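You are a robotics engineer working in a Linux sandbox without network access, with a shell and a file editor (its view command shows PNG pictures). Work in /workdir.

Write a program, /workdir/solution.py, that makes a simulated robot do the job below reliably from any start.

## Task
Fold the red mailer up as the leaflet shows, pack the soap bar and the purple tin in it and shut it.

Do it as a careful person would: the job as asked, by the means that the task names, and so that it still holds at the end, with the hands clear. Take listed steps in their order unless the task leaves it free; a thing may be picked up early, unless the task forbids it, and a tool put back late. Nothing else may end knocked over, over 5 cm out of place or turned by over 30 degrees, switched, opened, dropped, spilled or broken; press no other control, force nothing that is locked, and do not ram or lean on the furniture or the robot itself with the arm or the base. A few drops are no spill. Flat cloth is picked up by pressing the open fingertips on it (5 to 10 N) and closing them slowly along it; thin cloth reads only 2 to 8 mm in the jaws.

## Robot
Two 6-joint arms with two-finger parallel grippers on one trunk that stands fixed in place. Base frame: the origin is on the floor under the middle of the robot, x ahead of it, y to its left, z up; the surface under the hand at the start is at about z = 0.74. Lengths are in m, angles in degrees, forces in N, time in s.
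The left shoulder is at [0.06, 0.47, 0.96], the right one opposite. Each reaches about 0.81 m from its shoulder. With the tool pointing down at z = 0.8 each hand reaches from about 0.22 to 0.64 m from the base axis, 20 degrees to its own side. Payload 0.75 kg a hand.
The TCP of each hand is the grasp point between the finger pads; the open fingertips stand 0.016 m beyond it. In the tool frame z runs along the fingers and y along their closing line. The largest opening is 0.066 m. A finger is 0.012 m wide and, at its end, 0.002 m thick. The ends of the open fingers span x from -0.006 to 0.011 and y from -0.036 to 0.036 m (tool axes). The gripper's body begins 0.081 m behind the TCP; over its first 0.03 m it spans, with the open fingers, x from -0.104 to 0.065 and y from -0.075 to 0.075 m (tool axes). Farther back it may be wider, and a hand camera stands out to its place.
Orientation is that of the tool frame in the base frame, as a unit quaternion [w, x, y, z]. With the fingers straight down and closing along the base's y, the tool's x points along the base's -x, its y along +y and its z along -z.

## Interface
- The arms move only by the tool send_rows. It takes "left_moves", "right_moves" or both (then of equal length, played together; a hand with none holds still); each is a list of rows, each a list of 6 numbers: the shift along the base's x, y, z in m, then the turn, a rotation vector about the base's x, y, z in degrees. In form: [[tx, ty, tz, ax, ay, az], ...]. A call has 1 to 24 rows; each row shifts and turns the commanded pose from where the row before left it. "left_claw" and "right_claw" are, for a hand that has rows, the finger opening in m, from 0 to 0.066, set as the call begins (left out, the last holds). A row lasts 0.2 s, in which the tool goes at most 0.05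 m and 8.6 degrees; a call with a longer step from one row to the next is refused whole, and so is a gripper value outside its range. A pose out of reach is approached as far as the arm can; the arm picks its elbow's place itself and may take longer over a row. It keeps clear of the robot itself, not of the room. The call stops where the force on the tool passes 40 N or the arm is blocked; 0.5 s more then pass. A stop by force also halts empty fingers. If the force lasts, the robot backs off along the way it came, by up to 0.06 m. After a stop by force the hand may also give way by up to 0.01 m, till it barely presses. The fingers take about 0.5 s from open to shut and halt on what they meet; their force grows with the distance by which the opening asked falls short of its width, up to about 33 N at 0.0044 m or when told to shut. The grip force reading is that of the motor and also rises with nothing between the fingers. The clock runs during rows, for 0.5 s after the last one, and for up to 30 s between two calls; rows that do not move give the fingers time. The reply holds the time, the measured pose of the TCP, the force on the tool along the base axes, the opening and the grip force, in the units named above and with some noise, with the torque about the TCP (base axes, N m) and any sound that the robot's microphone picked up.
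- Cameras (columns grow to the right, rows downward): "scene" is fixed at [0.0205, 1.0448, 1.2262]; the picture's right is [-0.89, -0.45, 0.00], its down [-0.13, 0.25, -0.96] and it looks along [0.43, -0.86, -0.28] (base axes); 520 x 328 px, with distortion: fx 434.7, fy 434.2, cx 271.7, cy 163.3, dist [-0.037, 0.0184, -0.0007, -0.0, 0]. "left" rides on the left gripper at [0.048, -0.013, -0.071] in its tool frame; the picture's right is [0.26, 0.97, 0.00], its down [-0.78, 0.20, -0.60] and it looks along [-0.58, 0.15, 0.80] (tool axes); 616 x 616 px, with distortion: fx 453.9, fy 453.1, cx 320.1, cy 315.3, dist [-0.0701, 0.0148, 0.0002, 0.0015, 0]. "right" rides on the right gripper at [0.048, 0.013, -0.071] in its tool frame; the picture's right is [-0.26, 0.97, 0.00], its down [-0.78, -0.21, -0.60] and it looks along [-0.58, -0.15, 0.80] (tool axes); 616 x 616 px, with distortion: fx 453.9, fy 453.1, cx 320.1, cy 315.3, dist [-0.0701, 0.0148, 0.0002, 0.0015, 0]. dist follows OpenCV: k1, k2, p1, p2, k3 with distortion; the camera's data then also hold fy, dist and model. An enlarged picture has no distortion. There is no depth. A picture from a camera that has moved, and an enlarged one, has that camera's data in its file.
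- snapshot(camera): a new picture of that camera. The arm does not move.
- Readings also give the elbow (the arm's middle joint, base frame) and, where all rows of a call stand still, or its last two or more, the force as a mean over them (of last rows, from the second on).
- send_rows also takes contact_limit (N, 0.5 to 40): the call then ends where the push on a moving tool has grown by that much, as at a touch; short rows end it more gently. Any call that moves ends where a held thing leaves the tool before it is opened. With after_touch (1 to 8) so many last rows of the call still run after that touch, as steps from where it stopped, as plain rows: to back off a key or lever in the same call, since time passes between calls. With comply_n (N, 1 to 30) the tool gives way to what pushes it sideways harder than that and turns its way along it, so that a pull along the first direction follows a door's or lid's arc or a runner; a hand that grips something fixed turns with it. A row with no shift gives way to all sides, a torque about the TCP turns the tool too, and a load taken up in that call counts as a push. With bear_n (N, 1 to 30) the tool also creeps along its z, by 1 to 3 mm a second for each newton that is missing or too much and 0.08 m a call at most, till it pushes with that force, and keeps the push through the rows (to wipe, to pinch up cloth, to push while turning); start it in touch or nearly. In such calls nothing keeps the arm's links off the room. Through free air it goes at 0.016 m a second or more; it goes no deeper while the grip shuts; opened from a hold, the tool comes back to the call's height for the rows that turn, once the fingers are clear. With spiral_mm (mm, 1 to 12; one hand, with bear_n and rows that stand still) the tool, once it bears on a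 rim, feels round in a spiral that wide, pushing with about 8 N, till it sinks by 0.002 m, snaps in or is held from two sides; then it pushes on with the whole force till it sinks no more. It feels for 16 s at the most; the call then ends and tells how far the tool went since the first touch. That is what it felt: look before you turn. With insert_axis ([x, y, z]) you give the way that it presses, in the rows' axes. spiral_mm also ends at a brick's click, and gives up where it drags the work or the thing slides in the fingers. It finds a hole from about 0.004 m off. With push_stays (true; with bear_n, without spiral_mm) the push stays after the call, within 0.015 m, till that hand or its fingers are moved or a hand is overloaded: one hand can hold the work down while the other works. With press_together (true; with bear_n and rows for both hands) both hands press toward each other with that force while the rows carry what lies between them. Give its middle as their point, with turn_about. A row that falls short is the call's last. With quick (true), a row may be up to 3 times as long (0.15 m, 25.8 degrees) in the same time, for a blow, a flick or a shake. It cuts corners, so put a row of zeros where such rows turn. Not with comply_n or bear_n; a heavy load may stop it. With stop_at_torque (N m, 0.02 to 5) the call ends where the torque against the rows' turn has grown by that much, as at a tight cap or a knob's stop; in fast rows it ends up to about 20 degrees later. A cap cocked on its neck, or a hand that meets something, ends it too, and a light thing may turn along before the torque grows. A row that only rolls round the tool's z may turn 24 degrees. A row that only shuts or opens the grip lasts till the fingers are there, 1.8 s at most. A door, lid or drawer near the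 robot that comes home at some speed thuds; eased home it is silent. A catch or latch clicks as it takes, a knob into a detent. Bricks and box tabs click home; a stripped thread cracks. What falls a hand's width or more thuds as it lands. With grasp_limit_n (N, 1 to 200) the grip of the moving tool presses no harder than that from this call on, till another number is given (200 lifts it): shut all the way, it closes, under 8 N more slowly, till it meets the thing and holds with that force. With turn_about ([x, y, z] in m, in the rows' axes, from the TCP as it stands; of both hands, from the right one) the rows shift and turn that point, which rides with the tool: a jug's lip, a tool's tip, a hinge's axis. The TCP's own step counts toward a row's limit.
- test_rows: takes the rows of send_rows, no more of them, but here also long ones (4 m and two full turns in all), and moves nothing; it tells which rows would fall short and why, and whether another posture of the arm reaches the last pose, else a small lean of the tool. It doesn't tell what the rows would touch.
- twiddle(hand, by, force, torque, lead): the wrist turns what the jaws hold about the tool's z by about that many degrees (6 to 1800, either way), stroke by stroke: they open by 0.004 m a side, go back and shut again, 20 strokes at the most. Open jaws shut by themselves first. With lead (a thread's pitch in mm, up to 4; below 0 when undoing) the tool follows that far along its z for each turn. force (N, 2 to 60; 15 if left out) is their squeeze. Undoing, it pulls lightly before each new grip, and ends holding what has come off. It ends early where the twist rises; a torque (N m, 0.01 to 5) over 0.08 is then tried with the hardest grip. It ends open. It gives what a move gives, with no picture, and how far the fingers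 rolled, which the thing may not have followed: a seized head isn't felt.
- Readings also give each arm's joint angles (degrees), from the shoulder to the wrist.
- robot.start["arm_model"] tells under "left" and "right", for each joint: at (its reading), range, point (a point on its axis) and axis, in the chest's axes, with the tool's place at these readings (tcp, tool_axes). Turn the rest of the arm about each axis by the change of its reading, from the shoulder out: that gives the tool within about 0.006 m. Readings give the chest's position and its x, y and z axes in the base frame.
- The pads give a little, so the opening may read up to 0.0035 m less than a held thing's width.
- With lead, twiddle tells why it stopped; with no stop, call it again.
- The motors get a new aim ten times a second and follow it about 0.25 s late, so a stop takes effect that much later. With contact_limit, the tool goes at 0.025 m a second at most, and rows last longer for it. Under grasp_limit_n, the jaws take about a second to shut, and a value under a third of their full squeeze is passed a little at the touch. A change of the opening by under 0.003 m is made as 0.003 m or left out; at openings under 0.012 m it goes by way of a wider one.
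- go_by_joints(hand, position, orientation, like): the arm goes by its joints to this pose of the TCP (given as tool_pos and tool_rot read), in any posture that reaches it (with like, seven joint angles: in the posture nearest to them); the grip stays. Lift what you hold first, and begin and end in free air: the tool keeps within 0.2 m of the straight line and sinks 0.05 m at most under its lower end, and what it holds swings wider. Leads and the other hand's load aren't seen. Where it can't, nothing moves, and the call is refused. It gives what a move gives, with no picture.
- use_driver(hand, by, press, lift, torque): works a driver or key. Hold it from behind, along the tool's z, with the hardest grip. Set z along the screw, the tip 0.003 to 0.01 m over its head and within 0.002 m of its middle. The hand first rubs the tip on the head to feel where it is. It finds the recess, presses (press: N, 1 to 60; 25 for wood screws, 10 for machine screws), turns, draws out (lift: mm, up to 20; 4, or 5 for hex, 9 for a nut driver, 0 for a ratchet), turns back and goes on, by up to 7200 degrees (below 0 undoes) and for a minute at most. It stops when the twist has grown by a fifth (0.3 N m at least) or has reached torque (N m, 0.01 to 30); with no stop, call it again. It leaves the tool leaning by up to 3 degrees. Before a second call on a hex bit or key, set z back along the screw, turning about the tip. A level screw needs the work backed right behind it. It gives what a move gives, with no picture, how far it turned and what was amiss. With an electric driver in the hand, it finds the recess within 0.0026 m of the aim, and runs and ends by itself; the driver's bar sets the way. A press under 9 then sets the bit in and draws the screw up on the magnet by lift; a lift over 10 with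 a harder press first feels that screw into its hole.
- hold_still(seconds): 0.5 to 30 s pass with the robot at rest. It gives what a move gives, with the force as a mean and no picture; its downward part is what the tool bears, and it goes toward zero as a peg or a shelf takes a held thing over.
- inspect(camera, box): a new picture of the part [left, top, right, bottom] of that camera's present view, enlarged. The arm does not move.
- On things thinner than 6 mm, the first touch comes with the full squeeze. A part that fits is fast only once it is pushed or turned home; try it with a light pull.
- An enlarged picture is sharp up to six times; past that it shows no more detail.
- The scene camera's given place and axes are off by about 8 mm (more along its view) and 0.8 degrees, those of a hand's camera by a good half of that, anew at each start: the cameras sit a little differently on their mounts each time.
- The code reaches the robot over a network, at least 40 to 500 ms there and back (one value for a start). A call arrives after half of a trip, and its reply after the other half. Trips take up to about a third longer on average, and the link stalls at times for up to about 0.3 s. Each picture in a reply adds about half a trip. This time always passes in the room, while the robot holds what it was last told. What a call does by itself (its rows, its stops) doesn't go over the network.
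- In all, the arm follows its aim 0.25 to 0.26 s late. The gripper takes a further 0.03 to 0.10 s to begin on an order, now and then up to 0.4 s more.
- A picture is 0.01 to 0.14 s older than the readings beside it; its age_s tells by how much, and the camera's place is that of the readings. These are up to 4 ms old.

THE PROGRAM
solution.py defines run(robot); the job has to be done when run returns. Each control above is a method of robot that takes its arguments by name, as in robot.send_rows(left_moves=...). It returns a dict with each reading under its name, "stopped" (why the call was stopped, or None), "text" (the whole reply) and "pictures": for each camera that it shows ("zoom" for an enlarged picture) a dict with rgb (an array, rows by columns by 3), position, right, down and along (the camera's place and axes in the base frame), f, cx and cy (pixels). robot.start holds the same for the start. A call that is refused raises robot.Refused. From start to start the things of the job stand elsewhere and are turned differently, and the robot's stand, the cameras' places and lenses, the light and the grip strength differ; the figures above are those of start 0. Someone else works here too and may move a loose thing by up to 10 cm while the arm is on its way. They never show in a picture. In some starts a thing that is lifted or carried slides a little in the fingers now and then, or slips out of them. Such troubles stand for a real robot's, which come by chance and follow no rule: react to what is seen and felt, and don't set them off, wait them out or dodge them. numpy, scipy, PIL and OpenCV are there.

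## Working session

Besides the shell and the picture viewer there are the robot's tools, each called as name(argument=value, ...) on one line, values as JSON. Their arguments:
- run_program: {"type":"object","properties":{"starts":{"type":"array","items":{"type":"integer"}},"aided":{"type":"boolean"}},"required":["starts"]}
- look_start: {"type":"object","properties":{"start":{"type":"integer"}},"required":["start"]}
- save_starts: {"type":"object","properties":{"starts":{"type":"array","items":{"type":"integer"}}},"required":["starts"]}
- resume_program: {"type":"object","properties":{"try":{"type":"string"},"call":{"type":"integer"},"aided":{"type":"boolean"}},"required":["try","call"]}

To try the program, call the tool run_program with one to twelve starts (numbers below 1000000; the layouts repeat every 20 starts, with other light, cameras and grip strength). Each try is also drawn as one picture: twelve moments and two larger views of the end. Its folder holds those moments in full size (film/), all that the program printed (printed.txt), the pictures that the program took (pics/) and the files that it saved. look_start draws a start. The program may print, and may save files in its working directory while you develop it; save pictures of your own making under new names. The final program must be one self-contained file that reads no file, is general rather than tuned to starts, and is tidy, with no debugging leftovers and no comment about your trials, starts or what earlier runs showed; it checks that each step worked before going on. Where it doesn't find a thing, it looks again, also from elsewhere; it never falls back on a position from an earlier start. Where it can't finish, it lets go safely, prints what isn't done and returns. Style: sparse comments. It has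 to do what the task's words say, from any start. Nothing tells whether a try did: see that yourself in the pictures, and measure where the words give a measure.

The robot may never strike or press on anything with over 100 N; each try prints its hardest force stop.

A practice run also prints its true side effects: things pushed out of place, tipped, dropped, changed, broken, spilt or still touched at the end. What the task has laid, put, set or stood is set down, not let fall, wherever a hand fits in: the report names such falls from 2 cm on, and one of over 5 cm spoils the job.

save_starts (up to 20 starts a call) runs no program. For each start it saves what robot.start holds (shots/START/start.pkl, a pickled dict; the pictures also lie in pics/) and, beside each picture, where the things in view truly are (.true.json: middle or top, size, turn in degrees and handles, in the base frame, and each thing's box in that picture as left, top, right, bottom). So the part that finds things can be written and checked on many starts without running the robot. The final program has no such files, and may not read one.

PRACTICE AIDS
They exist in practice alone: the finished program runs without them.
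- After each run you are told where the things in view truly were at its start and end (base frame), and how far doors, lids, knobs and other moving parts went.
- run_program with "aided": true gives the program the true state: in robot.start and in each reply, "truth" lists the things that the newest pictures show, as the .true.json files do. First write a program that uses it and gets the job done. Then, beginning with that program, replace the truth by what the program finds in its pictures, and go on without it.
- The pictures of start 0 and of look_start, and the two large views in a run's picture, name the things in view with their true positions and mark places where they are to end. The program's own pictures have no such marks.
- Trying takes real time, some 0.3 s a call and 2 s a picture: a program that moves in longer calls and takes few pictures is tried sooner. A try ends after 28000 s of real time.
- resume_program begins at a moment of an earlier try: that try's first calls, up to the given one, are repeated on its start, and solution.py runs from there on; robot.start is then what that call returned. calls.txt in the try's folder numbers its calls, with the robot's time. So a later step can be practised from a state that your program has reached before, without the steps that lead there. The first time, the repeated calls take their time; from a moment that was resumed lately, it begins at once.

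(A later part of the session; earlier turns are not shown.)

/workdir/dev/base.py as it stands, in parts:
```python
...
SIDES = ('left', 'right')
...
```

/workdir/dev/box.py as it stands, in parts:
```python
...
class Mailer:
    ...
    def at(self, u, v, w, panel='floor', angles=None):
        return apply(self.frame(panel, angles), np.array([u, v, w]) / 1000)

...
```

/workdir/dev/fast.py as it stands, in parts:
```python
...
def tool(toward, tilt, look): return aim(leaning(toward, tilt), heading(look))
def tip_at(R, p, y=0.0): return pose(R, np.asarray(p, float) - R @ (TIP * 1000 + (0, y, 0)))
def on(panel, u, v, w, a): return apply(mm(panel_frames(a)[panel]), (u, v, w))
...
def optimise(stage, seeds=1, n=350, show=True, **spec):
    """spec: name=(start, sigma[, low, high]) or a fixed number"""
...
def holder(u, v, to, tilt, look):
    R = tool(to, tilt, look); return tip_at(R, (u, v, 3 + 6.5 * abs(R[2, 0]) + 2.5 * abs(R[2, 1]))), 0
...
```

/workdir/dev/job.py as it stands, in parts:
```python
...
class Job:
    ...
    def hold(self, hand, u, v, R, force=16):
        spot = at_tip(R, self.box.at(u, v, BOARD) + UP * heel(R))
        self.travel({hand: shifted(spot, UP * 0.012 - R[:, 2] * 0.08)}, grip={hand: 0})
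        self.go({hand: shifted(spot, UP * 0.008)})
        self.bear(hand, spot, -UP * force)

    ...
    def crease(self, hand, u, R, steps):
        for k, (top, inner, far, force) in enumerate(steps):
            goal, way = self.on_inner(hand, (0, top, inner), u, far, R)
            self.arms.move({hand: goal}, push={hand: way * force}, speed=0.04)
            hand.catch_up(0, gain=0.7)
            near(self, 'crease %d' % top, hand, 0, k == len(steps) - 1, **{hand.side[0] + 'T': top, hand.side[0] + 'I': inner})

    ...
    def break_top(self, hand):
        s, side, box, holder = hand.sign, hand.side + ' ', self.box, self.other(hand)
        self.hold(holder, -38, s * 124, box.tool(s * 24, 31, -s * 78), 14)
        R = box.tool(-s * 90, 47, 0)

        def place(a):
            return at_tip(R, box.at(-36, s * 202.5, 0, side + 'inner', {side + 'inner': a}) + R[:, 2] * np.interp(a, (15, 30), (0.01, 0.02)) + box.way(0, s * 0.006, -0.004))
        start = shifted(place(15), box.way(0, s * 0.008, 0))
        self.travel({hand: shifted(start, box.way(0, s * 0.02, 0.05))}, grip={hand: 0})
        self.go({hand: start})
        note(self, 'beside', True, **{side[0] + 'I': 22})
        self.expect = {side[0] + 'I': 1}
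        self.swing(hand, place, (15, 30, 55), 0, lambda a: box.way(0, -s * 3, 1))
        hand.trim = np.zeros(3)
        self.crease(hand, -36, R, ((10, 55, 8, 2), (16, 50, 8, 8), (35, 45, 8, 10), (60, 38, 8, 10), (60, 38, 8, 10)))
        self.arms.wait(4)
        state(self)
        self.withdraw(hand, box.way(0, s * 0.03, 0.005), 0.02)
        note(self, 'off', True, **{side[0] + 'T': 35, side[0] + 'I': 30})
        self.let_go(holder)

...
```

```bash
cd /workdir; cat dev/x1.py dev/dbg.py dev/rec.py dev/res.sh dev/mk.sh dev/last.sh dev/geom.py dev/dry.py
```

```text
def run(robot):
    global JOB
    JOB = job = Job(robot); L, R = job.arms.hands
    L.offset[:] = [0.4, 0.4, 0.1, -0.9, -0.9, 0.8]; R.offset[:] = [0.8, -0.4, 1.3, -1.1, -3.2, 2.2]
    for h in (L, R): h.goal = h.pose()
    job.box.place = flat_pose(0.3629, 0.002, -7.263, 0.74)
    def begin():
        job.travel({h: pose(aim((0, 0, -1), heading(-h.sign * 45)), (0.3, h.sign * 0.33, 1.0)) for h in (L, R)}, speed=.15)
        job.park(); note(job, 'parked')
    def S(f, *a): return lambda: (f(*a), job.park(), job.look())
    stages(job, [begin, S(job.front), S(job.start_wing), S(job.lift_back), S(job.fold_back), S(job.ears, R), S(job.ears, L),
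        S(job.stand_walls), lambda: job.start_side(R), lambda: job.break_top(R), lambda: job.lift_side(R), lambda: job.roll_side(R),
    ])
    note(job, "end", True)


import pickle, os
np.set_printoptions(suppress=True, linewidth=200, precision=1)
LOGF = open('log.txt', 'w')
def log(*a):
    print('%d:' % REC.n, *a, file=LOGF, flush=True)
TRUE = {'front wall': 'front', 'back wall': 'back', 'lid': 'lid', 'tuck flap': 'tuck'}
SHORT = {'front': 'F', 'back': 'B', 'lid': 'lid', 'tuck': 'tuck'}
for s_, c_ in (('left ', 'l'), ('right ', 'r')):
    for a_, b_, d_ in (('front ear', 'front ear', 'Fe'), ('back ear', 'back ear', 'Be'), ('outer wall', 'outer', 'O'), ('wall top', 'top', 'T'), ('inner wall', 'inner', 'I'), ('lid wing', 'wing', 'W')):
        TRUE[s_ + a_] = s_ + b_; SHORT[s_ + b_] = c_ + d_
def truth(reply):
    T = {t['name']: t for t in reply['truth']}
    ang = {TRUE[n[11:]]: t['now'] for n, t in T.items() if n[11:] in TRUE}
    if 'red mailer' not in T: return None, ang, None, T
    m = T['red mailer']
    P, Q = [(0, 0)], [m['centre'][:2]]
    for n, p in (('front wall', (-54, 0)), ('back wall', (54, 0)), ('left outer wall', (0, 88.3)), ('right outer wall', (0, -88.3))):
        if 'red mailer ' + n in T: P.append(p); Q.append(T['red mailer ' + n]['pivot'][:2])
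    P, Q = np.array(P) / 1000, np.array(Q); p, q = P - P.mean(0), Q - Q.mean(0)
    yaw = m['yaw'] + 90
    if len(P) > 3: yaw = yaw + np.clip(wrap(np.degrees(np.arctan2((p[:, 0] * q[:, 1] - p[:, 1] * q[:, 0]).sum(), (p * q).sum())) - yaw), -.45, .45)
    c = Q.mean(0) - rot((0, 0, 1), yaw)[:2, :2] @ P.mean(0)
    return flat_pose(c[0], c[1], yaw, 0.74), ang, m, T
def sv(a, n=1):
    return '(' + ' '.join('%.*f' % (n, x) for x in a) + ')'
def show(job, tag, hands=None):
    s = str(tag); arms = job.arms; B = job.box.place
    for h in hands or [h for h in arms.hands if h.tip()[2] < 0.9]:
        p = apply(inv(B), h.tip()); g = apply(inv(B), apply(h.goal, TIP))
        s += ' | %s %s e%s F%s w%.1f' % (h.side[0], sv(p * 1000, 0), sv((p - g) * 1000, 0), sv(h.force, 0), h.width * 1000)
    r = arms.reply
    extra = [l for l in r['text'].split('\n') if not any(l.startswith(k) for k in ('time', 'left_', 'right_', 'chest', 'left joints', 'right joints', 'stops so far'))]
    log(s, extra or '', r['stopped'] or '')
def state(job, cams=('scene',), take=False):
    A = {}; B = m = None
    for c in cams:
        b, ang, mm, T = truth(job.robot.snapshot(camera=c)); A.update(ang)
        if b is not None and B is None: B, m = b, mm
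    s = ''
    if B is not None:
        d = inv(job.box.place) @ B
        s = 'box %s %.1f moved %s %.1f tilt %d' % (sv(m['centre'], 3), yaw_of(B), sv(d[:2, 3] * 1000, 0), yaw_of(d), m['tilt'])
        if take: job.box.place = B
    job.seen = dict(getattr(job, 'seen', {}), **A)
    if take: job.box.angle.update(job.seen if REC.n > 169 else A)
    log('     ', s, ' '.join('%s=%.0f' % (v, A[k]) for k, v in SHORT.items() if k in A and abs(A[k]) > 1.5), '?' + ','.join(v for k, v in SHORT.items() if k not in A))
    return B, A
def zoom(job, p=(0, 0, 50), r=0.17):
    p = job.box.at(*p)
    v = View(job.robot.start['pictures']['scene'])
    c = v.project(np.array(p)); d = r * v.K[0, 0] / np.linalg.norm(v.T[:3, 3] - p)
    box = [max(0, c[0] - d), max(0, c[1] - d * .7), min(519, c[0] + d), min(327, c[1] + d * .7)]
    return job.robot.inspect(camera='scene', box=[int(x) for x in box])
DRY = False
def note(job, tag, pic=False, **expect):
    """dev: log the state; in a dry run, check clearances with the expected angles"""
    if DRY: return job.arms.check(tag, expect, pic)
    show(job, tag); state(job)
    if pic: zoom(job)
def near(job, tag, hand, y=0.0, pic=False, **expect):
    if DRY: return job.arms.check(tag, expect, pic)
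    B = job.box.place; p = apply(inv(B), hand.tip(y)); g = apply(inv(B), apply(hand.goal, TIP + (0, y, 0)))
    b, A, m, T = truth(job.robot.snapshot(camera='scene')); d = inv(B) @ b if b is not None else np.eye(4)
    r = job.arms.reply
    extra = [l for l in r['text'].split('\n') if not any(l.startswith(k) for k in ('time', 'left_', 'right_', 'chest', 'left joints', 'right joints', 'stops so far'))]
    log(tag, hand.side[0], sv(p * 1000), 'goal', sv(g * 1000, 0), 'F', sv(B[:3, :3].T @ hand.force, 0), 'w%.0f' % (hand.width * 1000), 'box', sv(d[:2, 3] * 1000, 0), '%.1f' % yaw_of(d), 'tilt %d' % m['tilt'] if m and m['tilt'] > 1 else '', ' '.join('%s=%.0f' % (v, A[k]) for k, v in SHORT.items() if k in A and abs(A[k]) > 1.5), extra or '', r['stopped'] or '')
    if pic: zoom(job)

def stages(job, todo):
    """dev: run the stages, saving a checkpoint after each; on a resume go on from the checkpoint"""
    first = 0
    if not DRY and REC.saved:
        first, hands, box, more = REC.saved
        for h, d in zip(job.arms.hands, hands): h.__dict__.update(d)
        job.box.__dict__.update(box); job.__dict__.update(more); job.arms.reply = dict(text='', stopped=None)
    for i, f in enumerate(todo):
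        if i < first: continue
        f()
        if not DRY:
            more = {k: v for k, v in job.__dict__.items() if k not in ('robot', 'arms', 'left', 'right', 'box', 'eyes')}
            pickle.dump((i + 1, [{k: v for k, v in h.__dict__.items() if k != 'chain'} for h in job.arms.hands], job.box.__dict__, more), open('ck%d.pkl' % REC.n, 'wb'))
            log('==== checkpoint after stage', i)


class Recorder:
    def __init__(self, robot):
        import shutil
        self.robot, self.Refused, self.n, self.upto = robot, robot.Refused, 0, 0
        self.start, self.saved = robot.start, None
        if 'arm_model' not in robot.start or robot.start['time'] > 0.5:
            folder, upto = open('/workdir/dev/resume.txt').read().split()
            self.upto = int(upto); self.tape = open('/workdir/runs/%s/tape.pkl' % folder, 'rb')
            self.start = pickle.load(self.tape)
            path = '/workdir/runs/%s/ck%s.pkl' % (folder, upto)
            if os.path.exists(path): self.saved = pickle.load(open(path, 'rb')); self.n = self.upto
        self.out = open('tape.pkl', 'wb'); pickle.dump(self.start, self.out)
    def __getattr__(self, name):
        def call(**k):
            if name == 'test_rows': return self.robot.test_rows(**k)
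            self.n += 1
            if self.n <= self.upto:
                was, r = pickle.load(self.tape)
                assert was == name, (self.n, was, name)
                if self.n == self.upto: log('---- resumed at', self.n)
            else:
                r = dict(getattr(self.robot, name)(**k))
            pickle.dump((name, r), self.out); self.out.flush()
            return r
        return call
_run = run
def run(robot):
    global REC
    REC = Recorder(robot)
    _run(REC)
#!/bin/bash
# res.sh RUN CALL: build and set the resume point
cd /workdir; echo "$(basename runs/$1_*) $2" > dev/resume.txt; dev/mk.sh dev/job.py dev/x1.py; cat dev/resume.txt
#!/bin/bash
cd /workdir; cat dev/base.py dev/cam.py dev/hand.py dev/box.py dev/dbg.py "$@" dev/rec.py > solution.py; python3 -m py_compile solution.py
#!/bin/bash
cd /workdir; R=$(ls -d runs/* | tail -1); echo $R; date +%T; cat $R/log.txt | cut -c1-220; grep -A12 Traceback $R/printed.txt | tail -8
ls $R/pics/*zoom.png >/dev/null 2>&1 && python3 dev/mont.py ${1:-3} ${2:-520} $R/pics/*zoom.png
# offline geometry: hands, arms, box; clearance and drawing
import sys, pickle, numpy as np, cv2
from scipy.spatial import ConvexHull
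exec(open('/workdir/dev/base.py').read()); exec(open('/workdir/dev/cam.py').read()); exec(open('/workdir/dev/hand.py').read())
np.set_printoptions(suppress=True, linewidth=200, precision=1)
START = pickle.load(open('/workdir/shots/1/start.pkl', 'rb'))
CH = {s: Chain(START, s) for s in SIDES}
def boxpts(x, y, z): return np.array([(a, b, c) for a in x for b in y for c in z], float)
def cyl(p, q, r, n=8):
    p, q = np.array(p, float), np.array(q, float); d = unit(q - p); a = unit(np.cross(d, [0.3, 0.5, 0.8])); b = np.cross(d, a)
    ring = np.array([np.cos(t) * a + np.sin(t) * b for t in np.arange(n) * 2 * np.pi / n]) * r
    return np.vstack([p + ring, q + ring])
def gripper(w):
    h = w * 500
    P = {}
    for s in (1, -1):
        P['f%+d' % s] = np.vstack([boxpts((-4, 9), (s * h, s * (h + 2.5)), (16.5,)), boxpts((-19, 23), (s * (h + 4), s * (h + 23)), (-30,)), boxpts((-25, 28), (s * (h + 6), s * (h + 27)), (-52, -72))])
    P['rail'] = boxpts((-37, 33), (-75, 75), (-72, -100))
    P['motor'] = cyl((0, 0, -97), (0, 0, -175), 33)
    P['block'] = np.vstack([boxpts((-60, -110), (-22, 22), (-90, -137)), boxpts((-30,), (-15, 15), (-100, -120))])
    P['cam'] = boxpts((33, 65), (-28, 28), (-68, -95))
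    return {k: v / 1000 for k, v in P.items()}
def hand_parts(T, w, side=None, q=None):
    P = {k: apply(T, v) for k, v in gripper(w).items()}
    if side:
        q, miss = CH[side].solve(T, q if q is not None else seed(side, T))
        _, pts, ax = CH[side].frames(q)
        P['wrist'] = cyl(pts[4] - ax[4] * .035, pts[4] + ax[4] * .035, .035)
        P['fore'] = cyl(pts[3] - (pts[4] - pts[3]) * 1.3, pts[4], .033)
        P['upper'] = cyl(pts[1], pts[2], .035)
        return P, q, miss
    return P
def seed(side, T):
    c = CH[side]; w = T[:3, 3] - .205 * T[:3, 2]
    best = None
    for q6 in (-90, 0, 90):
        q = np.array([-np.degrees(np.arctan2(w[1] - c.point[0][1], w[0] - c.point[0][0])), 30, 70, 0, 70, q6])
        q, m = c.solve(T, q)
        sc = m * 1000 + abs(q[3]) / 90 + abs(q[5]) / 400
        if best is None or sc < best[0]: best = (sc, q)
    return best[1]
HALF = dict(
 floor=[(-54, -88.3), (54, -88.3), (54, 88.3), (-54, 88.3)],
 F=[(-108.5, -84.8), (-54, -84.8), (-54, 84.8), (-108.5, 84.8)], B=[(54, -84.8), (109, -84.8), (109, 84.8), (54, 84.8)],
 lid=[(109, -76.9), (213.5, -76.9), (213.5, 76.9), (109, 76.9)],
 tuck=[(213.5, -71.5), (241, -71.5), (251, -69), (258, -62), (261, -52), (261, 52), (258, 62), (251, 69), (241, 71.5), (213.5, 71.5)],
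 Fe=[(-106.8, 84.8), (-105, 110), (-91, 135), (-60, 135), (-56, 131), (-56, 84.8)], Be=[(106.8, 84.8), (105, 110), (91, 135), (60, 135), (56, 131), (56, 84.8)],
 O=[(-54.3, 88.3), (-54.3, 143.4), (54.3, 143.4), (54.3, 88.3)], T=[(-50.5, 143.4), (-50.3, 150), (50.3, 150), (50.5, 143.4)],
 I=[(-50.3, 150), (-48, 202.5), (48, 202.5), (50.3, 150)], t1=[(19, 202.5), (21, 205.5), (36, 205.5), (38, 202.5)], t2=[(-19, 202.5), (-21, 205.5), (-36, 205.5), (-38, 202.5)],
 W=[(111, 76.9), (114, 88), (122, 100), (137, 112), (154, 122), (190, 122), (205, 76.9)])
def panel_frames(a):
    g = lambda k: a.get(k, 0)
    def H(p, ax, d): return about(np.array([p[0], p[1], 1.5]) / 1000, ax, d)
    T = {'floor': np.eye(4), 'F': H((-54, 0), (0, 1, 0), g('F')), 'B': H((54, 0), (0, -1, 0), g('B'))}
    T['lid'] = T['B'] @ H((109, 0), (0, -1, 0), g('lid')); T['tuck'] = T['lid'] @ H((213.5, 0), (0, -1, 0), g('tuck'))
    for c, s in (('l', 1), ('r', -1)):
        for k, par, v in (('Fe', 'F', 84.8), ('Be', 'B', 84.8), ('O', 'floor', 88.3), ('T', c + 'O', 143.4), ('I', c + 'T', 150), ('W', 'lid', 76.9)):
            T[c + k] = T[par] @ H((0, s * v), (s, 0, 0), g(c + k))
        T[c + 't1'] = T[c + 't2'] = T[c + 'I']
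    return T
def box_parts(B, a):
    P = {}
    for k, T in panel_frames(a).items():
        o = np.array(HALF[k] if k in HALF else HALF[k[1:]], float)
        if k not in HALF and k[0] == 'r': o = o * (1, -1)
        P[k] = apply(B @ T, np.vstack([np.c_[o, np.full(len(o), z)] for z in (0, 3)]) / 1000)
    return P
def cdist(A, B, it=40):
    """distance of two convex hulls (Frank-Wolfe on the difference); negative: rough depth"""
    d = A.mean(0) - B.mean(0)
    from scipy.optimize import nnls
    D = (A[:, None] - B[None]).reshape(-1, 3)
    try: eq = ConvexHull(D).equations
    except Exception: eq = ConvexHull(D, qhull_options='QJ').equations
    m = eq[:, 3].max()
    if m <= 0: return m
    x, _ = nnls(np.vstack([D.T, np.ones(len(D)) * 10]), [0, 0, 0, 10])
    return np.linalg.norm(D.T @ x)
def clear(P, Q, skip=lambda a, b: False, far=.04):
    best = (far, '', '')
    for a, A in P.items():
        for b, Bq in Q.items():
            if skip(a, b): continue
            lo = np.maximum(A.min(0) - Bq.max(0), Bq.min(0) - A.max(0)).max()
            if lo > max(best[0], 0): continue
            d = cdist(A, Bq)
            if d < best[0]: best = (d, a, b)
    return best
def draw(groups, eye, at, size=(600, 450), f=None, label=''):
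    eye, at = np.array(eye, float), np.array(at, float); z = unit(at - eye); x = unit(np.cross(z, (0, 0, 1)) if abs(z[2]) < .999 else np.array([0, -1., 0])); y = np.cross(z, x)
    f = f or size[0] * np.linalg.norm(at - eye) / .55
    img = np.full((size[1], size[0], 3), (200, 170, 140), np.uint8); Z = np.zeros((size[1], size[0]))
    gx, gy = np.meshgrid(np.arange(size[0]), np.arange(size[1]))
    for parts, col in groups:
        for V in parts.values():
            h = ConvexHull(V); C = (V - eye) @ np.array([x, y, z]).T; px = C[:, :2] / C[:, 2:] * f + np.array(size) / 2
            for s, e in zip(h.simplices, h.equations):
                if e[:3] @ eye + e[3] < 0 or C[s, 2].min() < .02: continue
                lo = np.clip(px[s].min(0).astype(int), 0, size); hi = np.clip(px[s].max(0).astype(int) + 2, 0, size)
                if (hi <= lo).any(): continue
                m = np.zeros((hi[1] - lo[1], hi[0] - lo[0]), np.uint8); cv2.fillConvexPoly(m, np.round((px[s] - lo) * 16).astype(np.int32), 1, shift=4)
                n = np.array([x, y, z]) @ e[:3]; d = n @ C[s[0]]
                sl = (slice(lo[1], hi[1]), slice(lo[0], hi[0]))
                iz = np.clip((n[0] * (gx[sl] - size[0] / 2) / f + n[1] * (gy[sl] - size[1] / 2) / f + n[2]) / d, 1 / C[s, 2].max(), 1 / C[s, 2].min())
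                k = (m > 0) & (iz > Z[sl]); Z[sl][k] = iz[k]
                img[sl][k] = np.array(col) * (.55 + .45 * e[:3] @ unit([-.3, -.5, .8]))
    cv2.putText(img, label, (5, 18), 0, .5, (0, 0, 0), 1)
    return img
def scene(B, a, hands, label='', views=((-.6, -.5, .45), (0, -1, .02)), at=None, size=(600, 450), span=.55):
    G = [(box_parts(B, a), (70, 80, 240))]
    for s, (T, w) in hands.items(): G.append((hand_parts(T, w, s)[0], (90, 160, 90) if s == 'left' else (170, 110, 90)))
    at = apply(B, (0, 0, .07)) if at is None else at
    return [draw(G, at + B[:3, :3] @ unit(v) * 1.5, at, size, size[0] * 1.5 / span, label) for v in views]
def save(imgs, n=2, path='/workdir/pics/a.png'):
    imgs = list(imgs) + [imgs[0] * 0] * (-len(imgs) % n)
    cv2.imwrite(path, np.vstack([np.hstack(imgs[i:i + n]) for i in range(0, len(imgs), n)]))
def report(B, a, hands):
    P = {s: hand_parts(T, w, s) for s, (T, w) in hands.items()}; bp = box_parts(B, a); out = ''
    fm = lambda c: '%.0f %s-%s' % (c[0] * 1000, c[1], c[2])
    for s, (p, q, miss) in P.items():
        out += '%s q%s miss%.0f table %.0f box %s | ' % (s[0], np.round(q).astype(int), miss * 1000, min(v[:, 2].min() for k, v in p.items() if k[0:2] not in ('f+', 'f-')) * 1000 - 740, fm(clear(p, bp)))
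    if len(P) == 2: out += 'hands ' + fm(clear(P['left'][0], P['right'][0]))
    return out
# dry run: python3 dev/dry.py files... ; checks reach and clearances between notes
import sys, os, types
exec(open('/workdir/dev/geom.py').read())
os.chdir('/tmp')
for f in ['dev/box.py', 'dev/dbg.py'] + [a for a in sys.argv[1:] if a.endswith('.py')]: exec(open('/workdir/' + f).read())
ONLY = [a for a in sys.argv[1:] if not a.endswith('.py') and not a.isdigit()]; FROM = max([int(a) for a in sys.argv[1:] if a.isdigit()] + [0]); STAGE = 0
DRY = True; Job.press = lambda *a, **k: None; Hand.catch_up = lambda *a, **k: None; IMG = []
LONG = {v: k for k, v in SHORT.items()}
def log(*a): pass
def state(*a, **k): pass
def zoom(*a, **k): pass
def show(*a, **k): pass
def stages(job, todo):
    global STAGE
    for STAGE, f in enumerate(todo): f()
class Arms:
    def __init__(self, robot):
        self.robot = robot
        self.left, self.right = (Hand(robot.start, s) for s in SIDES); self.hands = (self.left, self.right); self.trace = []; self.was = {}; self.reply = {}; self.clicks = 1
    def move(self, paths, speed=0.15, grip=None, push=None, rest=0, free=False, **k):
        paths = {h: [h.goal] + (p if isinstance(p, list) else [p]) for h, p in paths.items()}
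        for h, w in (grip or {}).items(): h.opening = h.width = w
        marks = {h: np.cumsum([0] + [max(np.linalg.norm(gap(a, b)[:3]) / .015, np.degrees(np.linalg.norm(gap(a, b)[3:])) / 6, 1e-6) for a, b in zip(p, p[1:])]) for h, p in paths.items()}
        n = int(np.ceil(max([m[-1] for m in marks.values()] + [1])))
        for t in np.arange(1, n + 1) / n:
            for h, p in paths.items():
                s = np.interp(t * marks[h][-1], marks[h], np.arange(len(p))); i = min(int(s), len(p) - 2)
                h.goal = blend(p[i], p[i + 1], s - i)
                q, h.short = h.chain.solve(h.goal, h.q_goal + h.offset); h.dq = np.abs(q - h.offset - h.q_goal).max(); h.q = h.q_goal = q - h.offset
            self.trace.append({h.side: (h.goal, h.opening, h.q + h.offset, getattr(h, 'short', 0), getattr(h, 'dq', 0), h in paths) for h in self.hands})
        return True
    def settle(self, *a, **k): pass
    def wait(self, *a, **k): pass
    def take(self, *a): pass
    def check(self, tag, expect, pic):
        box = JOB.box; now = {SHORT[k]: v for k, v in box.angle.items()}; now.update(self.was); end = dict(now, **expect)
        tr, self.trace = self.trace, []; self.was.update(expect)
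        for k, v in expect.items(): box.angle[LONG[k]] = v
        if not tr or STAGE < FROM or (ONLY and not any(str(tag).startswith(o) for o in ONLY)): return
        worst = {}
        def low(k, c):
            if k not in worst or c[0] < worst[k][0]: worst[k] = c
        for i, st in enumerate(tr):
            t = (i + 1) / len(tr); a = {k: now[k] + (end[k] - now[k]) * t for k in now}; bp = box_parts(box.place, a); P = {}
            for s, (T, w, q, miss, dq, moved) in st.items():
                P[s] = hand_parts(T, w, s, q)[0]; c = s[0]
                low(c + ' box', clear(P[s], bp, skip=lambda x, y: (y == 'floor' or (y[1:] == 'O' and a[y] == 0)) and x[:2] in ('f+', 'f-'), far=.03) + ('%.1f' % t,))
                z, k = min((v[:, 2].min() - .74, k) for k, v in P[s].items() if k[:2] not in ('f+', 'f-')); low(c + ' table', (min(z, .03), k, '', '%.1f' % t))
                low(c + ' plat', clear(P[s], {'p': boxpts((-.2, .165), (-.38, .38), (.6, .85))}, far=.03) + ('%.1f' % t,))
                if miss > .001: low(c + ' MISS', (-miss, '', '', '%.1f' % t))
                if abs(q[4]) < 15: low(c + ' q5', (abs(q[4]) / 1000, '', '', '%.1f' % t))
                if dq > 15: low(c + ' dq', (-dq / 1000, '', '', '%.1f' % t))
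                m = np.minimum(q - CH[s].range[:, 0], CH[s].range[:, 1] - q); m[2] -= 15
                if m.min() < 6: low(c + ' lim', (m.min() / 1000, 'q%d' % (m.argmin() + 1), '', '%.1f' % t))
            low('hands', clear(P['left'], P['right'], far=.03) + ('%.1f' % t,))
        print('%-16s' % str(tag), '; '.join('%s %.0f %s-%s@%s' % (k, c[0] * 1000, c[1], c[2], c[3]) for k, c in worst.items() if c[0] < .0299), '| q', *[np.round(st[s][2]).astype(int).tolist() for s in SIDES if st[s][5]])
        if pic: IMG.extend(scene(box.place, end, {s: st[s][:2] for s in SIDES}, str(tag), size=(400, 300), span=.55, views=VIEWS))
VIEWS = ((-.7, -.5, .45), (0, -1, .02), (-1, 0, .02), (0, 0, 1))
robot = types.SimpleNamespace(start=START, hold_still=lambda **k: None)
run(robot)
if IMG: save(IMG, len(VIEWS))
```

```bash
cd /workdir; python3 - <<'E'
import re
s=open('dev/job.py').read()
s=s.replace("self.hold(holder, -38, s * 124, box.tool(s * 24, 31, -s * 78), 14)","self.hold(holder, -32, s * 124, box.tool(s * 24, 29, -s * 78), 14)")
s=s.replace("box.at(-36, s * 202.5","box.at(-31, s * 202.5").replace("self.crease(hand, -36, R","self.crease(hand, -31, R")
open('dev/job.py','w').write(s)
E
python3 dev/dry.py dev/job.py dev/x1.py 8 | cut -c1-230
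```

```text
over             l box 4 f-1-lT@0.0; l table 24 block-@0.0; r box 6 f-1-rt2@1.0 | q [45, 28, 113, 8, 34, 46]
down             l box 13 rail-lW@0.5; r box 5 f+1-rT@0.5 | q [45, 29, 113, 8, 33, 46]
in               l box 13 rail-lW@1.0; r box -1 f-1-rI@1.0 | q [46, 30, 111, 8, 34, 47]
at 7             l box 13 rail-lW@1.0; r box -2 f-1-rI@1.0 | q [46, 29, 111, 7, 35, 47]
at 20            l box 13 rail-lW@1.0; r box -2 f-1-rI@1.0 | q [46, 28, 110, 7, 37, 48]
at 40            l box 13 rail-lW@0.5; r box -2 f-1-rI@0.5 | q [47, 26, 108, 6, 40, 49]
at 62            l box 13 rail-lW@0.5; r box -2 f-1-rI@0.5 | q [48, 27, 105, 6, 43, 51]
off              l box 13 rail-lW@1.0; r box 24 f+1-rFe@1.0 | q [48, 25, 106, 6, 44, 51]
beside           l box -2 f+1-rFe@0.7; l plat 14 rail-p@0.6; r box 10 f+1-rt2@1.0; r table 8 rail-@1.0 | q [26, 31, 140, 115, 42, -78]
at 30            l box -2 f+1-rFe@0.5; l plat 29 rail-p@0.5; r box -5 f+1-rt2@1.0; r table 10 rail-@0.5 | q [30, 30, 137, 116, 41, -75]
at 55            l box -2 f+1-rFe@0.5; l plat 29 rail-p@0.5; r box -5 f+1-rt2@0.5; r table 23 rail-@0.5; hands 29 cam-f+1@1.0 | q [32, 27, 136, 114, 38, -69]
crease 10        l box -2 f+1-rFe@0.5; l plat 29 rail-p@0.5; r box -3 f+1-rt2@0.5; r table 14 rail-@1.0; hands 11 cam-rail@1.0 | q [35, 31, 133, 118, 38, -71]
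crease 16        l box -2 f+1-rFe@1.0; l plat 29 rail-p@1.0; r box -1 f+1-rt2@1.0; r table 14 rail-@1.0; hands 11 cam-rail@1.0 | q [35, 31, 133, 118, 38, -71]
crease 35        l box -2 f+1-rFe@1.0; l plat 29 rail-p@1.0; r box -1 f+1-rI@1.0; r table 18 rail-@1.0; hands 11 cam-rail@1.0 | q [35, 31, 133, 118, 37, -70]
crease 60        l box -2 f+1-rFe@1.0; l plat 29 rail-p@1.0; r box -1 f+1-rI@1.0; r table 21 rail-@1.0; hands 10 cam-rail@1.0 | q [36, 30, 132, 117, 37, -69]
crease 60        l box -2 f+1-rFe@1.0; l plat 29 rail-p@1.0; r box -1 f+1-rI@1.0; r table 21 rail-@1.0; hands 10 cam-rail@1.0 | q [36, 30, 132, 117, 37, -69]
off              l box -2 f+1-rFe@0.2; l plat 29 rail-p@0.2; r box 8 f+1-rI@0.2; r table 22 rail-@0.2; hands 16 cam-rail@0.2 | q [29, 24, 139, 111, 39, -69]
beside           l box 1 f+1-rFe@0.0; l plat 15 rail-p@0.2; r box 7 f+1-rt2@1.0; r table 21 rail-@1.0 | q [31, 30, 131, 109, 36, -65]
crease 40        l box 13 rail-lW@1.0; r box -1 f+1-rI@1.0; r table 22 rail-@1.0 | q [33, 31, 129, 109, 35, -63]
crease 58        l box 13 rail-lW@1.0; r box -1 f+1-rI@1.0; r table 26 rail-@1.0 | q [34, 30, 129, 109, 34, -61]
crease 85        l box 13 rail-lW@1.0; r box -1 f+1-rI@1.0; r table 26 rail-@1.0 | q [35, 31, 127, 109, 33, -60]
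crease 110       l box 13 rail-lW@1.0; r box -1 f-1-rI@1.0; r table 23 rail-@1.0 | q [36, 32, 126, 110, 33, -60]
crease 110       l box 13 rail-lW@1.0; r box -1 f-1-rI@1.0; r table 23 rail-@1.0 | q [36, 32, 126, 110, 33, -60]
off              l box 13 rail-lW@0.5; r box 5 f+1-rI@0.5; r table 26 rail-@0.5 | q [33, 29, 130, 108, 35, -62]
in               l box 13 rail-lW@0.2; r box -2 f+1-rT@1.0; r table 11 rail-@0.8 | q [34, 33, 128, 112, 35, -65]
at 7             l box 13 rail-lW@1.0; r box -1 f+1-rT@1.0; r table 17 rail-@1.0 | q [35, 32, 128, 111, 34, -63]
at 18            l box 13 rail-lW@1.0; r box -1 f+1-rT@1.0; r table 27 rail-@1.0 | q [35, 30, 128, 109, 34, -60]
at 35            l box 13 rail-lW@0.5; r box -3 f+1-rT@1.0 | q [36, 29, 127, 106, 32, -56]
at 60            l box 13 rail-lW@0.5; r box -2 f+1-rO@0.5 | q [38, 28, 124, 103, 31, -49]
at 84            l box 13 rail-lW@0.5; r box 1 f+1-rO@0.5 | q [40, 28, 121, 100, 29, -44]
back             l box 13 rail-lW@0.3; r box 2 f+1-rO@0.3 | q [37, 28, 126, 105, 32, -54]
open             l box 13 rail-lW@0.1; r box 9 f+1-rI@1.0 | q [36, 27, 127, 110, 37, -58]
roll 1.0         l box 13 rail-lW@0.5; r box 5 f-1-rO@1.0 | q [41, 26, 121, 98, 29, -42]
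roll 2.0         l box 13 rail-lW@0.5; r box 1 f-1-rO@1.0; r dq -19 -@1.0 | q [45, 27, 113, 68, 23, -8]
roll 2.5         l box 13 rail-lW@0.5; r box 1 f-1-rO@0.5; r dq -18 -@0.5 | q [49, 28, 108, 34, 24, 28]
alone            l box 15 rail-lW@0.0; r box 2 f-1-rO@0.0; r dq -17 -@0.0 | q [32, 0, 116, 10, 59, -63]
roll 3.0         r box 1 f-1-rO@0.3 | q [55, 30, 102, -1, 30, 64]
roll 3.5         r box 1 f-1-rO@1.0 | q [56, 32, 100, -7, 33, 70]
roll 4.0         r box 1 f-1-rO@1.0 | q [58, 33, 98, -13, 36, 75]
roll 4.5         r box 1 f-1-rO@1.0 | q [59, 34, 97, -17, 38, 79]
roll 5.0         r box 1 f-1-rO@1.0 | q [60, 36, 95, -21, 42, 83]
pinch            r box -2 f-1-rO@1.0 | q
pinch            r box -5 f-1-rO@1.0 | q
pinch            r box -9 f-1-rO@1.0 | q
open             r box 6 f-1-rO@1.0 | q
off              r box 6 f-1-rO@0.2 | q [62, 27, 96, -19, 50, 81]
```

```bash
cd /workdir; cat dev/fast.py dev/o8.py
```

```text
import os; os.environ['OMP_NUM_THREADS'] = os.environ['OPENBLAS_NUM_THREADS'] = '1'
# fast clearance scoring + optimiser, everything in the box frame (mm) with the box at CANON
exec(open('/workdir/dev/geom.py').read())
from functools import lru_cache
CANON = flat_pose(0.37, 0, 0, 0.74)
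def solid(V, step=6.0):
    h = ConvexHull(V); eq = np.unique(np.round(h.equations, 3), axis=0); P = [V[h.vertices]]; seen = set()
    for i, s in enumerate(h.simplices):
        for k, nb in enumerate(h.neighbors[i]):
            e = tuple(sorted(np.delete(s, k)))
            if e in seen or h.equations[i, :3] @ h.equations[nb, :3] > .995: continue
            seen.add(e); a, b = V[list(e)]; n = int(np.linalg.norm(b - a) / step) + 1
            P.append(a + (b - a) * (np.arange(1, n) / n)[:, None])
    return np.vstack(P), eq
class Cloud:
    def __init__(s, parts):
        s.names = list(parts); s.P = np.vstack([p for p, e in parts.values()]); s.E = np.vstack([e for p, e in parts.values()])
        s.pi = np.cumsum([0] + [len(p) for p, e in parts.values()])[:-1]; s.ei = np.cumsum([0] + [len(e) for p, e in parts.values()])[:-1]
@lru_cache(200)
def hand_cloud(w):
    G = {k: v * 1000 for k, v in gripper(w / 1000).items()}; parts = {}
    for k, V in G.items():
        if k[0] != 'f': parts[k] = solid(V, 9); continue
        sg = 1 if '+' in k else -1; h = w / 2
        cut = lambda z: boxpts((-4 - (16.5 - z) * .323, 9 + (16.5 - z) * .301), (sg * (h + (16.5 - z) * .086), sg * (h + 2.5 + (16.5 - z) * .441)), (z,))
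        parts['t' + k[1]] = solid(np.vstack([cut(16.5), cut(4)]), 4); parts['m' + k[1]] = solid(np.vstack([cut(4), cut(-15)]), 5)
        parts['f' + k[1]] = solid(np.vstack([cut(-15), V[V[:, 2] < -20]]), 7)
    return Cloud(parts)
NEED = dict(t=0, m=2, f=5)
FLAT = {k: solid(V * 1000, 7) for k, V in box_parts(np.eye(4), {}).items() if k[1:] not in ('t1', 't2')}
def moved(sol, T):
    P, E = sol; n = E[:, :3] @ T[:3, :3].T
    return P @ T[:3, :3].T + T[:3, 3], np.c_[n, E[:, 3] - n @ T[:3, 3]]
def mm(T): return pose(T[:3, :3], T[:3, 3] * 1000)
@lru_cache(400)
def _box(items):
    F = panel_frames(dict(items)); return Cloud({k: moved(s, mm(F[k])) for k, s in FLAT.items()})
def box_cloud(a): return _box(tuple(sorted((k, round(v)) for k, v in a.items())))
def table(A, TA, B, TB=np.eye(4)):
    """part-by-part separation, A placed at TA and B at TB"""
    D = inv(TB) @ TA; Di = inv(D)
    d1 = np.minimum.reduceat(np.maximum.reduceat(apply(D, A.P).astype('f4') @ B.E[:, :3].T.astype('f4') + B.E[:, 3].astype('f4'), B.ei, 1), A.pi, 0)
    d2 = np.minimum.reduceat(np.maximum.reduceat(apply(Di, B.P).astype('f4') @ A.E[:, :3].T.astype('f4') + A.E[:, 3].astype('f4'), A.ei, 1), B.pi, 0)
    return np.minimum(d1, d2.T)
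_pts = CH['left'].frames(np.zeros(6))[1]
_c = CH['left']; _T, _p, _a = _c.frames(_c.at); _W = _T[:3, 3] - .205 * _T[:3, 2]
_perp = lambda v: v - _a[1] * (v @ _a[1]); L1, L2 = np.linalg.norm(_perp(_p[2] - _p[1])) * 1000, np.linalg.norm(_perp(_W - _p[2])) * 1000
Q2MAX = _c.range[1, 1]; Q2OFF = np.degrees(np.arccos(unit(_perp(_p[2] - _p[1]))[2])) - _c.at[1]
def arm(side, T, place=None):
    """wrist centre, elbow, reach margin, q5, q6 for a pose in the box frame"""
    S = apply(inv(CANON if place is None else place), (0.06, 0.47 if side == 'left' else -0.47, 0.96)) * 1000; W = T[:3, 3] - 205 * T[:3, 2]; d = np.linalg.norm(W - S); e = (W - S) / d
    up = unit(np.array([0, 0, 1.]) - e * e[2]); x = np.clip((d * d + L1 * L1 - L2 * L2) / (2 * d), -L1, L1); E = S + e * x + up * np.sqrt(L1 * L1 - x * x)
    f = unit(W - E); n = unit(np.cross((0, 0, 1), e)); c = np.cross(f, T[:3, 2]); q5 = np.degrees(np.arctan2(np.linalg.norm(c), f @ T[:3, 2])); c = unit(c)
    q4 = np.degrees(np.arctan2(np.cross(n, c) @ f, n @ c)); q6 = np.degrees(np.arctan2(np.cross(c, T[:3, 1]) @ T[:3, 2], c @ T[:3, 1]))
    return W, E, L1 + L2 - d, q4, q5, q6
def tool(toward, tilt, look): return aim(leaning(toward, tilt), heading(look))
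def tip_at(R, p, y=0.0): return pose(R, np.asarray(p, float) - R @ (TIP * 1000 + (0, y, 0)))
def on(panel, u, v, w, a): return apply(mm(panel_frames(a)[panel]), (u, v, w))
PLAT = Cloud({'plat': solid(boxpts((-600, 165 - 370), (-400, 400), (-100, 110)), 60)})
def terms(a, hands, touch={}, extra=None):
    """margins in mm; touch[side] = {panel: parts that may touch it}"""
    out = []; B = box_cloud(a); A = {}
    for side, (T, w) in hands.items():
        H = hand_cloud(int(round(w))); c = side[0]; D = table(H, T, B) - np.array([NEED.get(n[0], 8) if len(n) == 2 else 8 for n in H.names])[:, None]
        for j, pn in enumerate(B.names):
            free = touch.get(side, {}).get(pn, '')
            for i, n in enumerate(H.names):
                if len(n) == 2 and (n[0] in free.split() or n in free.split()): D[i, j] = 99
        i, j = np.unravel_index(D.argmin(), D.shape); out.append((D[i, j], c + ' ' + H.names[i] + '-' + B.names[j]))
        P = apply(T, H.P); z = np.minimum.reduceat(P[:, 2], H.pi) - [{'t': -99, 'm': -99, 'f': 3}[n[0]] if len(n) == 2 else 10 for n in H.names]; out.append((z.min(), c + ' table'))
        Pw = apply(mm(CANON), P); out.append((np.maximum(Pw[:, 0] - 165, Pw[:, 2] - 850).min() - 12, c + ' plat'))
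        W, E, reach, q4, q5, q6 = A[side] = arm(side, T)
        S = apply(inv(CANON), (0.06, 0.47 if side == 'left' else -0.47, 0.96)) * 1000; out.append((Q2MAX - 6 - np.degrees(np.arccos(unit(E - S)[2])) + Q2OFF, c + ' q2'))
        out += [((reach - 25) * .5, c + ' reach'), (q5 - 18, c + ' q5'), (112 - q5, c + ' q5max'), ((165 - abs(q6)) * .5, c + ' q6'), ((120 - abs(q4)) * .5, c + ' q4')]
        balls = W + np.outer((0, .2, .4), E - W); d = np.maximum.reduceat(balls @ B.E[:, :3].T + B.E[:, 3], B.ei, 1); out.append((d.min() - 55, c + ' wrist-box'))
        if extra is not None: out.append((table(H, T, extra).min() - 5, c + ' extra'))
    if len(hands) == 2:
        (T1, w1), (T2, w2) = hands['left'], hands['right']; H1, H2 = hand_cloud(int(round(w1))), hand_cloud(int(round(w2))); D = table(H1, T1, H2, T2)
        i, j = np.unravel_index(D.argmin(), D.shape); out.append((D[i, j] - 15, 'hands %s-%s' % (H1.names[i], H2.names[j])))
        for (s1, H, T), s2 in ((('left', H1, T1), 'right'), (('right', H2, T2), 'left')):
            W, E = A[s2][:2]; balls = W + np.outer((0, .2, .4), E - W); P = np.vstack([apply(T, H.P[::3])])
            out.append((np.linalg.norm(P[:, None] - balls, axis=2).min() - 60, 'wrist-hand'))
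        out.append((np.linalg.norm(A['left'][0] - A['right'][0]) - 115, 'wrists'))
    return out
def placed(p):
    p = dict(p); CANON[:] = flat_pose(p.pop('x', 370) / 1000, p.pop('y', 0) / 1000, p.pop('yaw', 0), .74); return p
def worst(stage, p):
    T = []
    for k, st in enumerate(stage(**placed(p))):
        T += [(v, n, k) for v, n in (terms(*st) if isinstance(st[0], dict) else [st])]
    return sorted(T)
def optimise(stage, seeds=1, n=350, show=True, **spec):
    """spec: name=(start, sigma[, low, high]) or a fixed number"""
    keys = [k for k, v in spec.items() if isinstance(v, tuple)]; fixed = {k: v for k, v in spec.items() if k not in keys}
    x0 = np.array([spec[k][0] for k in keys], float); sg = np.array([spec[k][1] for k in keys], float)
    lo = np.array([spec[k][2] if len(spec[k]) > 2 else -1e9 for k in keys]); hi = np.array([spec[k][3] if len(spec[k]) > 2 else 1e9 for k in keys])
    def f(x):
        v = np.array([t[0] for t in worst(stage, dict(fixed, **dict(zip(keys, x))))]); return v[0] - 2.5 * np.log(np.exp(-(v - v[0]) / 2.5).sum())
    best = []
    for seed in range(seeds):
        rng = np.random.default_rng(seed); x = np.clip(x0 + (rng.normal(size=len(x0)) * sg if seed else 0), lo, hi); fx = f(x); s = .5
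        for _ in range(n if keys else 0):
            y = np.clip(x + s * sg * rng.normal(size=len(x)) * (rng.random(len(x)) < max(.35, 2 / len(x))), lo, hi); fy = f(y)
            if fy > fx: x, fx, s = y, fy, min(1, s * 1.3)
            else: s = max(.08, s * .95)
        p = dict(fixed, **dict(zip(keys, np.round(x).astype(int).tolist()))); best.append((fx, p))
        seen = {}; [seen.setdefault(n, '%.0f %s@%d' % (v, n, k)) for v, n, k in worst(stage, p)]
        if show: print(stage.__name__, '%.1f' % fx, ' '.join('%s=%s' % kv for kv in p.items()), '|', '; '.join(list(seen.values())[:5]), flush=True)
    return max(best, key=lambda b: b[0])[1]
def picture(stage, p, ks, views=((-.7, -.5, .45), (0, -1, .02), (-1, 0, .02), (0, 0, 1)), span=.5):
    S = [s for s in stage(**placed(p)) if isinstance(s[0], dict)]; I = []
    for k in ks: I += scene(CANON, S[k][0], {s: (CANON @ pose(T[:3, :3], T[:3, 3] / 1000), w / 1000) for s, (T, w) in S[k][1].items()}, str(k), size=(380, 290), span=span, views=views)
    save(I, len(views))
def holder(u, v, to, tilt, look):
    R = tool(to, tilt, look); return tip_at(R, (u, v, 3 + 6.5 * abs(R[2, 0]) + 2.5 * abs(R[2, 1]))), 0
def keyed(keys, t):
    return tool(*[np.interp(t, [k[0] for k in keys], [k[i] for k in keys]) for i in (1, 2, 3)])
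def fy(R, way, w=66): return np.sign(R[:, 1] @ way) * w / 2
HOLD = {k: 't m' for k in ('floor', 'lO', 'rO')}
exec(open('/workdir/dev/fast.py').read())
def vec(a, b, look): return aim((np.tan(np.radians(a)), np.tan(np.radians(b)), -1), heading(look))
def sided(s, H, A): return {SIDES[s < 0]: A, SIDES[s > 0]: H}
def top(ua, aa, ka, ub, to, tilt, k, W=80):
    for s, far in ((-1, (0, 0, 0)), (1, (90, 90, 90))):
        c, o = 'lr'[s < 0], 'lr'[s > 0]
        A = dict(F=W + 5, B=W + 5, lFe=90, lBe=90, rFe=90, rBe=90, rW=29); A.update({o + 'O': far[0], o + 'T': far[1], o + 'I': far[2], c + 'O': 90, c + 'T': 60, c + 'I': 100})
        R = tool(s * to, tilt, s * k); H = tip_at(R, (ub, s * (83 + 6 * (tilt > 45)), 62 + 6.5 * abs(R[2, 0]) + 2.5 * abs(R[2, 1]))), 0
        TA = tip_at(vec(aa, -s * 4, s * ka), (ua, s * 80, 25)), 22
        yield A, sided(s, H, TA), {SIDES[s < 0]: {c + n: 't m f' for n in ('O', 'T', 'I', 'Fe', 'Be')}, SIDES[s > 0]: {c + n: 't m f' for n in ('O', 'T', 'I', 'Fe', 'Be')}}
P = dict(x=372, y=0, yaw=-2)
if sys.argv[1] == 'a':
  for k in (0, 180, 90):
    optimise(top, 1, 250, ua=(-25, 8, -33, 33), aa=(20, 8), ka=0, ub=(25, 8, -42, 42), to=(85, 10), tilt=(58, 6), k=(k, 30), **P)
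else:
  for k in (-90, 180, 90):
    optimise(top, 1, 250, ua=(10, 8, -33, 33), aa=(10, 8), ka=0, ub=(-38, 8, -42, 42), to=(30, 20), tilt=(45, 10), k=(k, 30), **P)
```

```bash
cd /workdir; cat > dev/o9.py <<'E'
exec(open('/workdir/dev/fast.py').read())
def sided(s, H, A): return {SIDES[s < 0]: A, SIDES[s > 0]: H}
def brk(uh, vh, to, tilt, k, ua, ta, ka, toa):
    for s, far in ((-1, (0, 0, 0)),):
        c, o = 'lr'[s < 0], 'lr'[s > 0]
        for T, I in ((0, 30), (20, 45), (60, 35)):
            A = dict(F=80, B=80, lFe=90, lBe=90, rFe=90, rBe=90, rW=29); A.update({c + 'O': 0, c + 'T': T, c + 'I': I})
            H = holder(uh, s * vh, s * to, tilt, s * k)
            R = tool(-s * toa, ta, s * ka); TA = tip_at(R, on(c + 'I', ua, s * 158, -4, A)), 0
            yield A, sided(s, H, TA), {SIDES[s < 0]: {c + n: 't m f' for n in ('O', 'T', 'I')}, SIDES[s > 0]: {c + n: 't m' for n in ('O',)}}
        yield (12 - abs(ua - uh)), 'du'
P = dict(x=372, y=0, yaw=-2)
for k in (-78, 180, 90):
    optimise(brk, 1, 250, uh=(-30, 12, -44, 44), vh=(122, 4, 108, 128), to=(20, 25), tilt=(28, 8, 0, 46), k=(k, 25), ua=(-30, 10, -42, 42), ta=(46, 3, 38, 48), ka=(0, 15), toa=(90, 10), **P)
E
time python3 dev/o9.py
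```

```text
brk -7.1 x=372 y=0 yaw=-2 uh=-42 vh=124 to=23 tilt=31 k=-79 ua=-32 ta=45 ka=-4 toa=95 | -3 hands rail-rail@2; -3 l f--rI@2; -2 l f--F@0; -1 hands cam-rail@0; -0 r table@0
brk -10.5 x=372 y=0 yaw=-2 uh=-30 vh=123 to=26 tilt=25 k=181 ua=-17 ta=45 ka=11 toa=106 | -6 r table@0; -6 hands rail-cam@2; -5 l f--rFe@0; -2 hands rail-rail@0; -2 l plat@0
brk -6.8 x=372 y=0 yaw=-2 uh=-34 vh=127 to=20 tilt=38 k=87 ua=-19 ta=43 ka=-14 toa=95 | -3 du@3; -2 hands rail-rail@2; -2 l f+-rI@2; -2 l f+-F@0; 1 l q2@0
real	0m7.249s
user	0m6.609s
sys	0m0.624s
```

```bash
cd /workdir; ls runs/032_start1 | head -30; sed -n '/checkpoint after stage 8/,$p' runs/032_start1/log.txt | sed 's/ ?.*//; s/ l[FB]e=[0-9]*//g; s/ rW=29//' | cut -c1-200 | grep -v ': go' | tail -60; grep -n "checkpoint" runs/032_start1/log.txt
```

```text
calls.txt
ck319.pkl
ck379.pkl
ck430.pkl
film
film.png
log.txt
pics
printed.txt
solution.py
tape.pkl
379: ==== checkpoint after stage 8
381: open | l (-9 27 2) e(-1 3 -0) F(-6 7 25) w0.0 | r (-9 -153 36) e(1 0 -0) F(-2 -2 2) w36.7  
382:       box (0.373 -0.007 0.741) -2.6 moved (2 -1) 0.4 tilt 0 F=80 B=79 rFe=91 rBe=85 rO=51 rI=20
385: roll 0.5 r (-10.7 -121.7 48.3) goal (-10 -123 49) F (-3 -1 1) w44 box (2 -1) 0.4  F=80 B=79 rFe=91 rBe=85 rO=71 rI=20  
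387: roll 1.0 r (-8.0 -89.8 56.0) goal (-10 -90 54) F (-1 -3 -2) w41 box (2 -1) 0.4  F=80 B=78 rFe=98 rBe=97 rO=92 rT=6 rI=27  
390: roll 1.5 r (-8.0 -85.7 54.0) goal (-10 -85 52) F (1 -4 -1) w41 box (2 -1) 0.4  F=80 rFe=108 rBe=106 rO=93 rT=12 rI=37  
392: roll 2.0 r (-8.1 -82.1 51.5) goal (-10 -81 49) F (1 -4 2) w37 box (2 -1) 0.4  F=80 rFe=110 rBe=107 rO=93 rT=25 rI=43  
395: roll 2.5 r (-8.0 -80.3 49.5) goal (-10 -81 46) F (1 -1 2) w34 box (2 -1) 0.4  F=80 rFe=108 rBe=104 rO=93 rT=38 rI=44  
397: roll 3.0 r (-8.3 -80.0 47.1) goal (-10 -81 43) F (1 -3 3) w28 box (2 -1) 0.4  F=80 B=78 rFe=107 rBe=104 rO=93 rT=56 rI=44  
402: alone r (-9.1 -77.7 48.8) goal (-9 -78 49) F (-1 -1 3) w27 box (2 1) 0.4  F=80 B=78 rFe=101 rBe=100 rO=92 rT=57 rI=37 ['stopped in row 24 (right hand): the held thing left the tool; the commanded
404: roll 3.5 r (-9.0 -77.2 41.4) goal (-10 -79 40) F (-1 -1 8) w28 box (2 1) 0.4  F=80 B=79 rFe=100 rBe=99 rO=92 rT=68 rI=59  
406: roll 4.0 r (-11.3 -78.1 32.9) goal (-10 -78 36) F (-1 -1 3) w27 box (1 -0) 0.7  F=80 B=79 rFe=93 rBe=94 rO=90 rT=64 rI=80  
409: roll 4.5 r (-11.0 -80.1 27.9) goal (-10 -79 30) F (-2 -3 4) w25 box (1 -1) 1.0  F=80 B=79 rFe=89 rBe=89 rO=88 rT=64 rI=90  
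411: roll 5.0 r (-10.4 -81.3 22.1) goal (-10 -81 24) F (-2 -2 3) w20 box (1 -1) 1.0  F=80 B=79 rFe=89 rBe=89 rO=89 rT=60 rI=103  
414: pinch r (-9.0 -81.7 22.0) goal (-9 -82 22) F (0 0 4) w16 box (3 0) 0.6  F=80 B=80 rFe=89 rBe=89 rO=90 rT=60 rI=109 ['stopped in row 3 (right hand): the held thing left the tool; the commanded pos
416: pinch r (-9.8 -82.0 21.8) goal (-9 -82 22) F (-0 -1 0) w10 box (3 2) 0.4  F=81 B=81 rFe=90 rBe=90 rO=90 rT=59 rI=119  
418: pinch r (-9.8 -81.9 21.7) goal (-9 -82 22) F (-0 -0 -0) w8 box (2 3) 0.4 tilt 2 F=81 B=81 rFe=90 rBe=90 rO=90 rT=60 rI=119  
421: down r (-9.3 -82.2 21.7) goal (-9 -82 22) F (-1 -1 23) w8 box (2 3) 0.4 tilt 2 F=81 B=81 rFe=90 rBe=90 rO=90 rT=61 rI=119  
424: open r (-8.6 -81.0 19.5) goal (-9 -82 22) F (-0 -0 -3) w50 box (3 -11) 1.6 tilt 2 F=81 B=81 rFe=87 rBe=86 rO=76 rT=38 rI=80  
426: off | l (-42 219 158) e(-0 0 -0) F(-0 -1 -0) w0.0 | r (-9 -82 89) e(0 0 -3) F(1 -0 -3) w50.1  
427:       box (0.370 -0.022 0.794) -1.1 moved (-0 -15) 1.9 tilt 16 F=81 B=80 rFe=86 rBe=83 rO=65 rT=36 rI=80
430:       box (0.305 -0.223 0.839) 75.4 moved (-55 -220) 78.4 tilt 53 F=80 B=38 lid=-2 rFe=86 rBe=81 rO=31 rT=28 rI=83
430: ==== checkpoint after stage 9
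430: end  
431:       box (0.305 -0.223 0.839) 75.4 moved (-0 0) 0.0 tilt 53 F=80 B=38 lid=-2 rFe=86 rBe=81 rO=31 rT=27 rI=83
17:319: ==== checkpoint after stage 7
44:379: ==== checkpoint after stage 8
67:430: ==== checkpoint after stage 9
```

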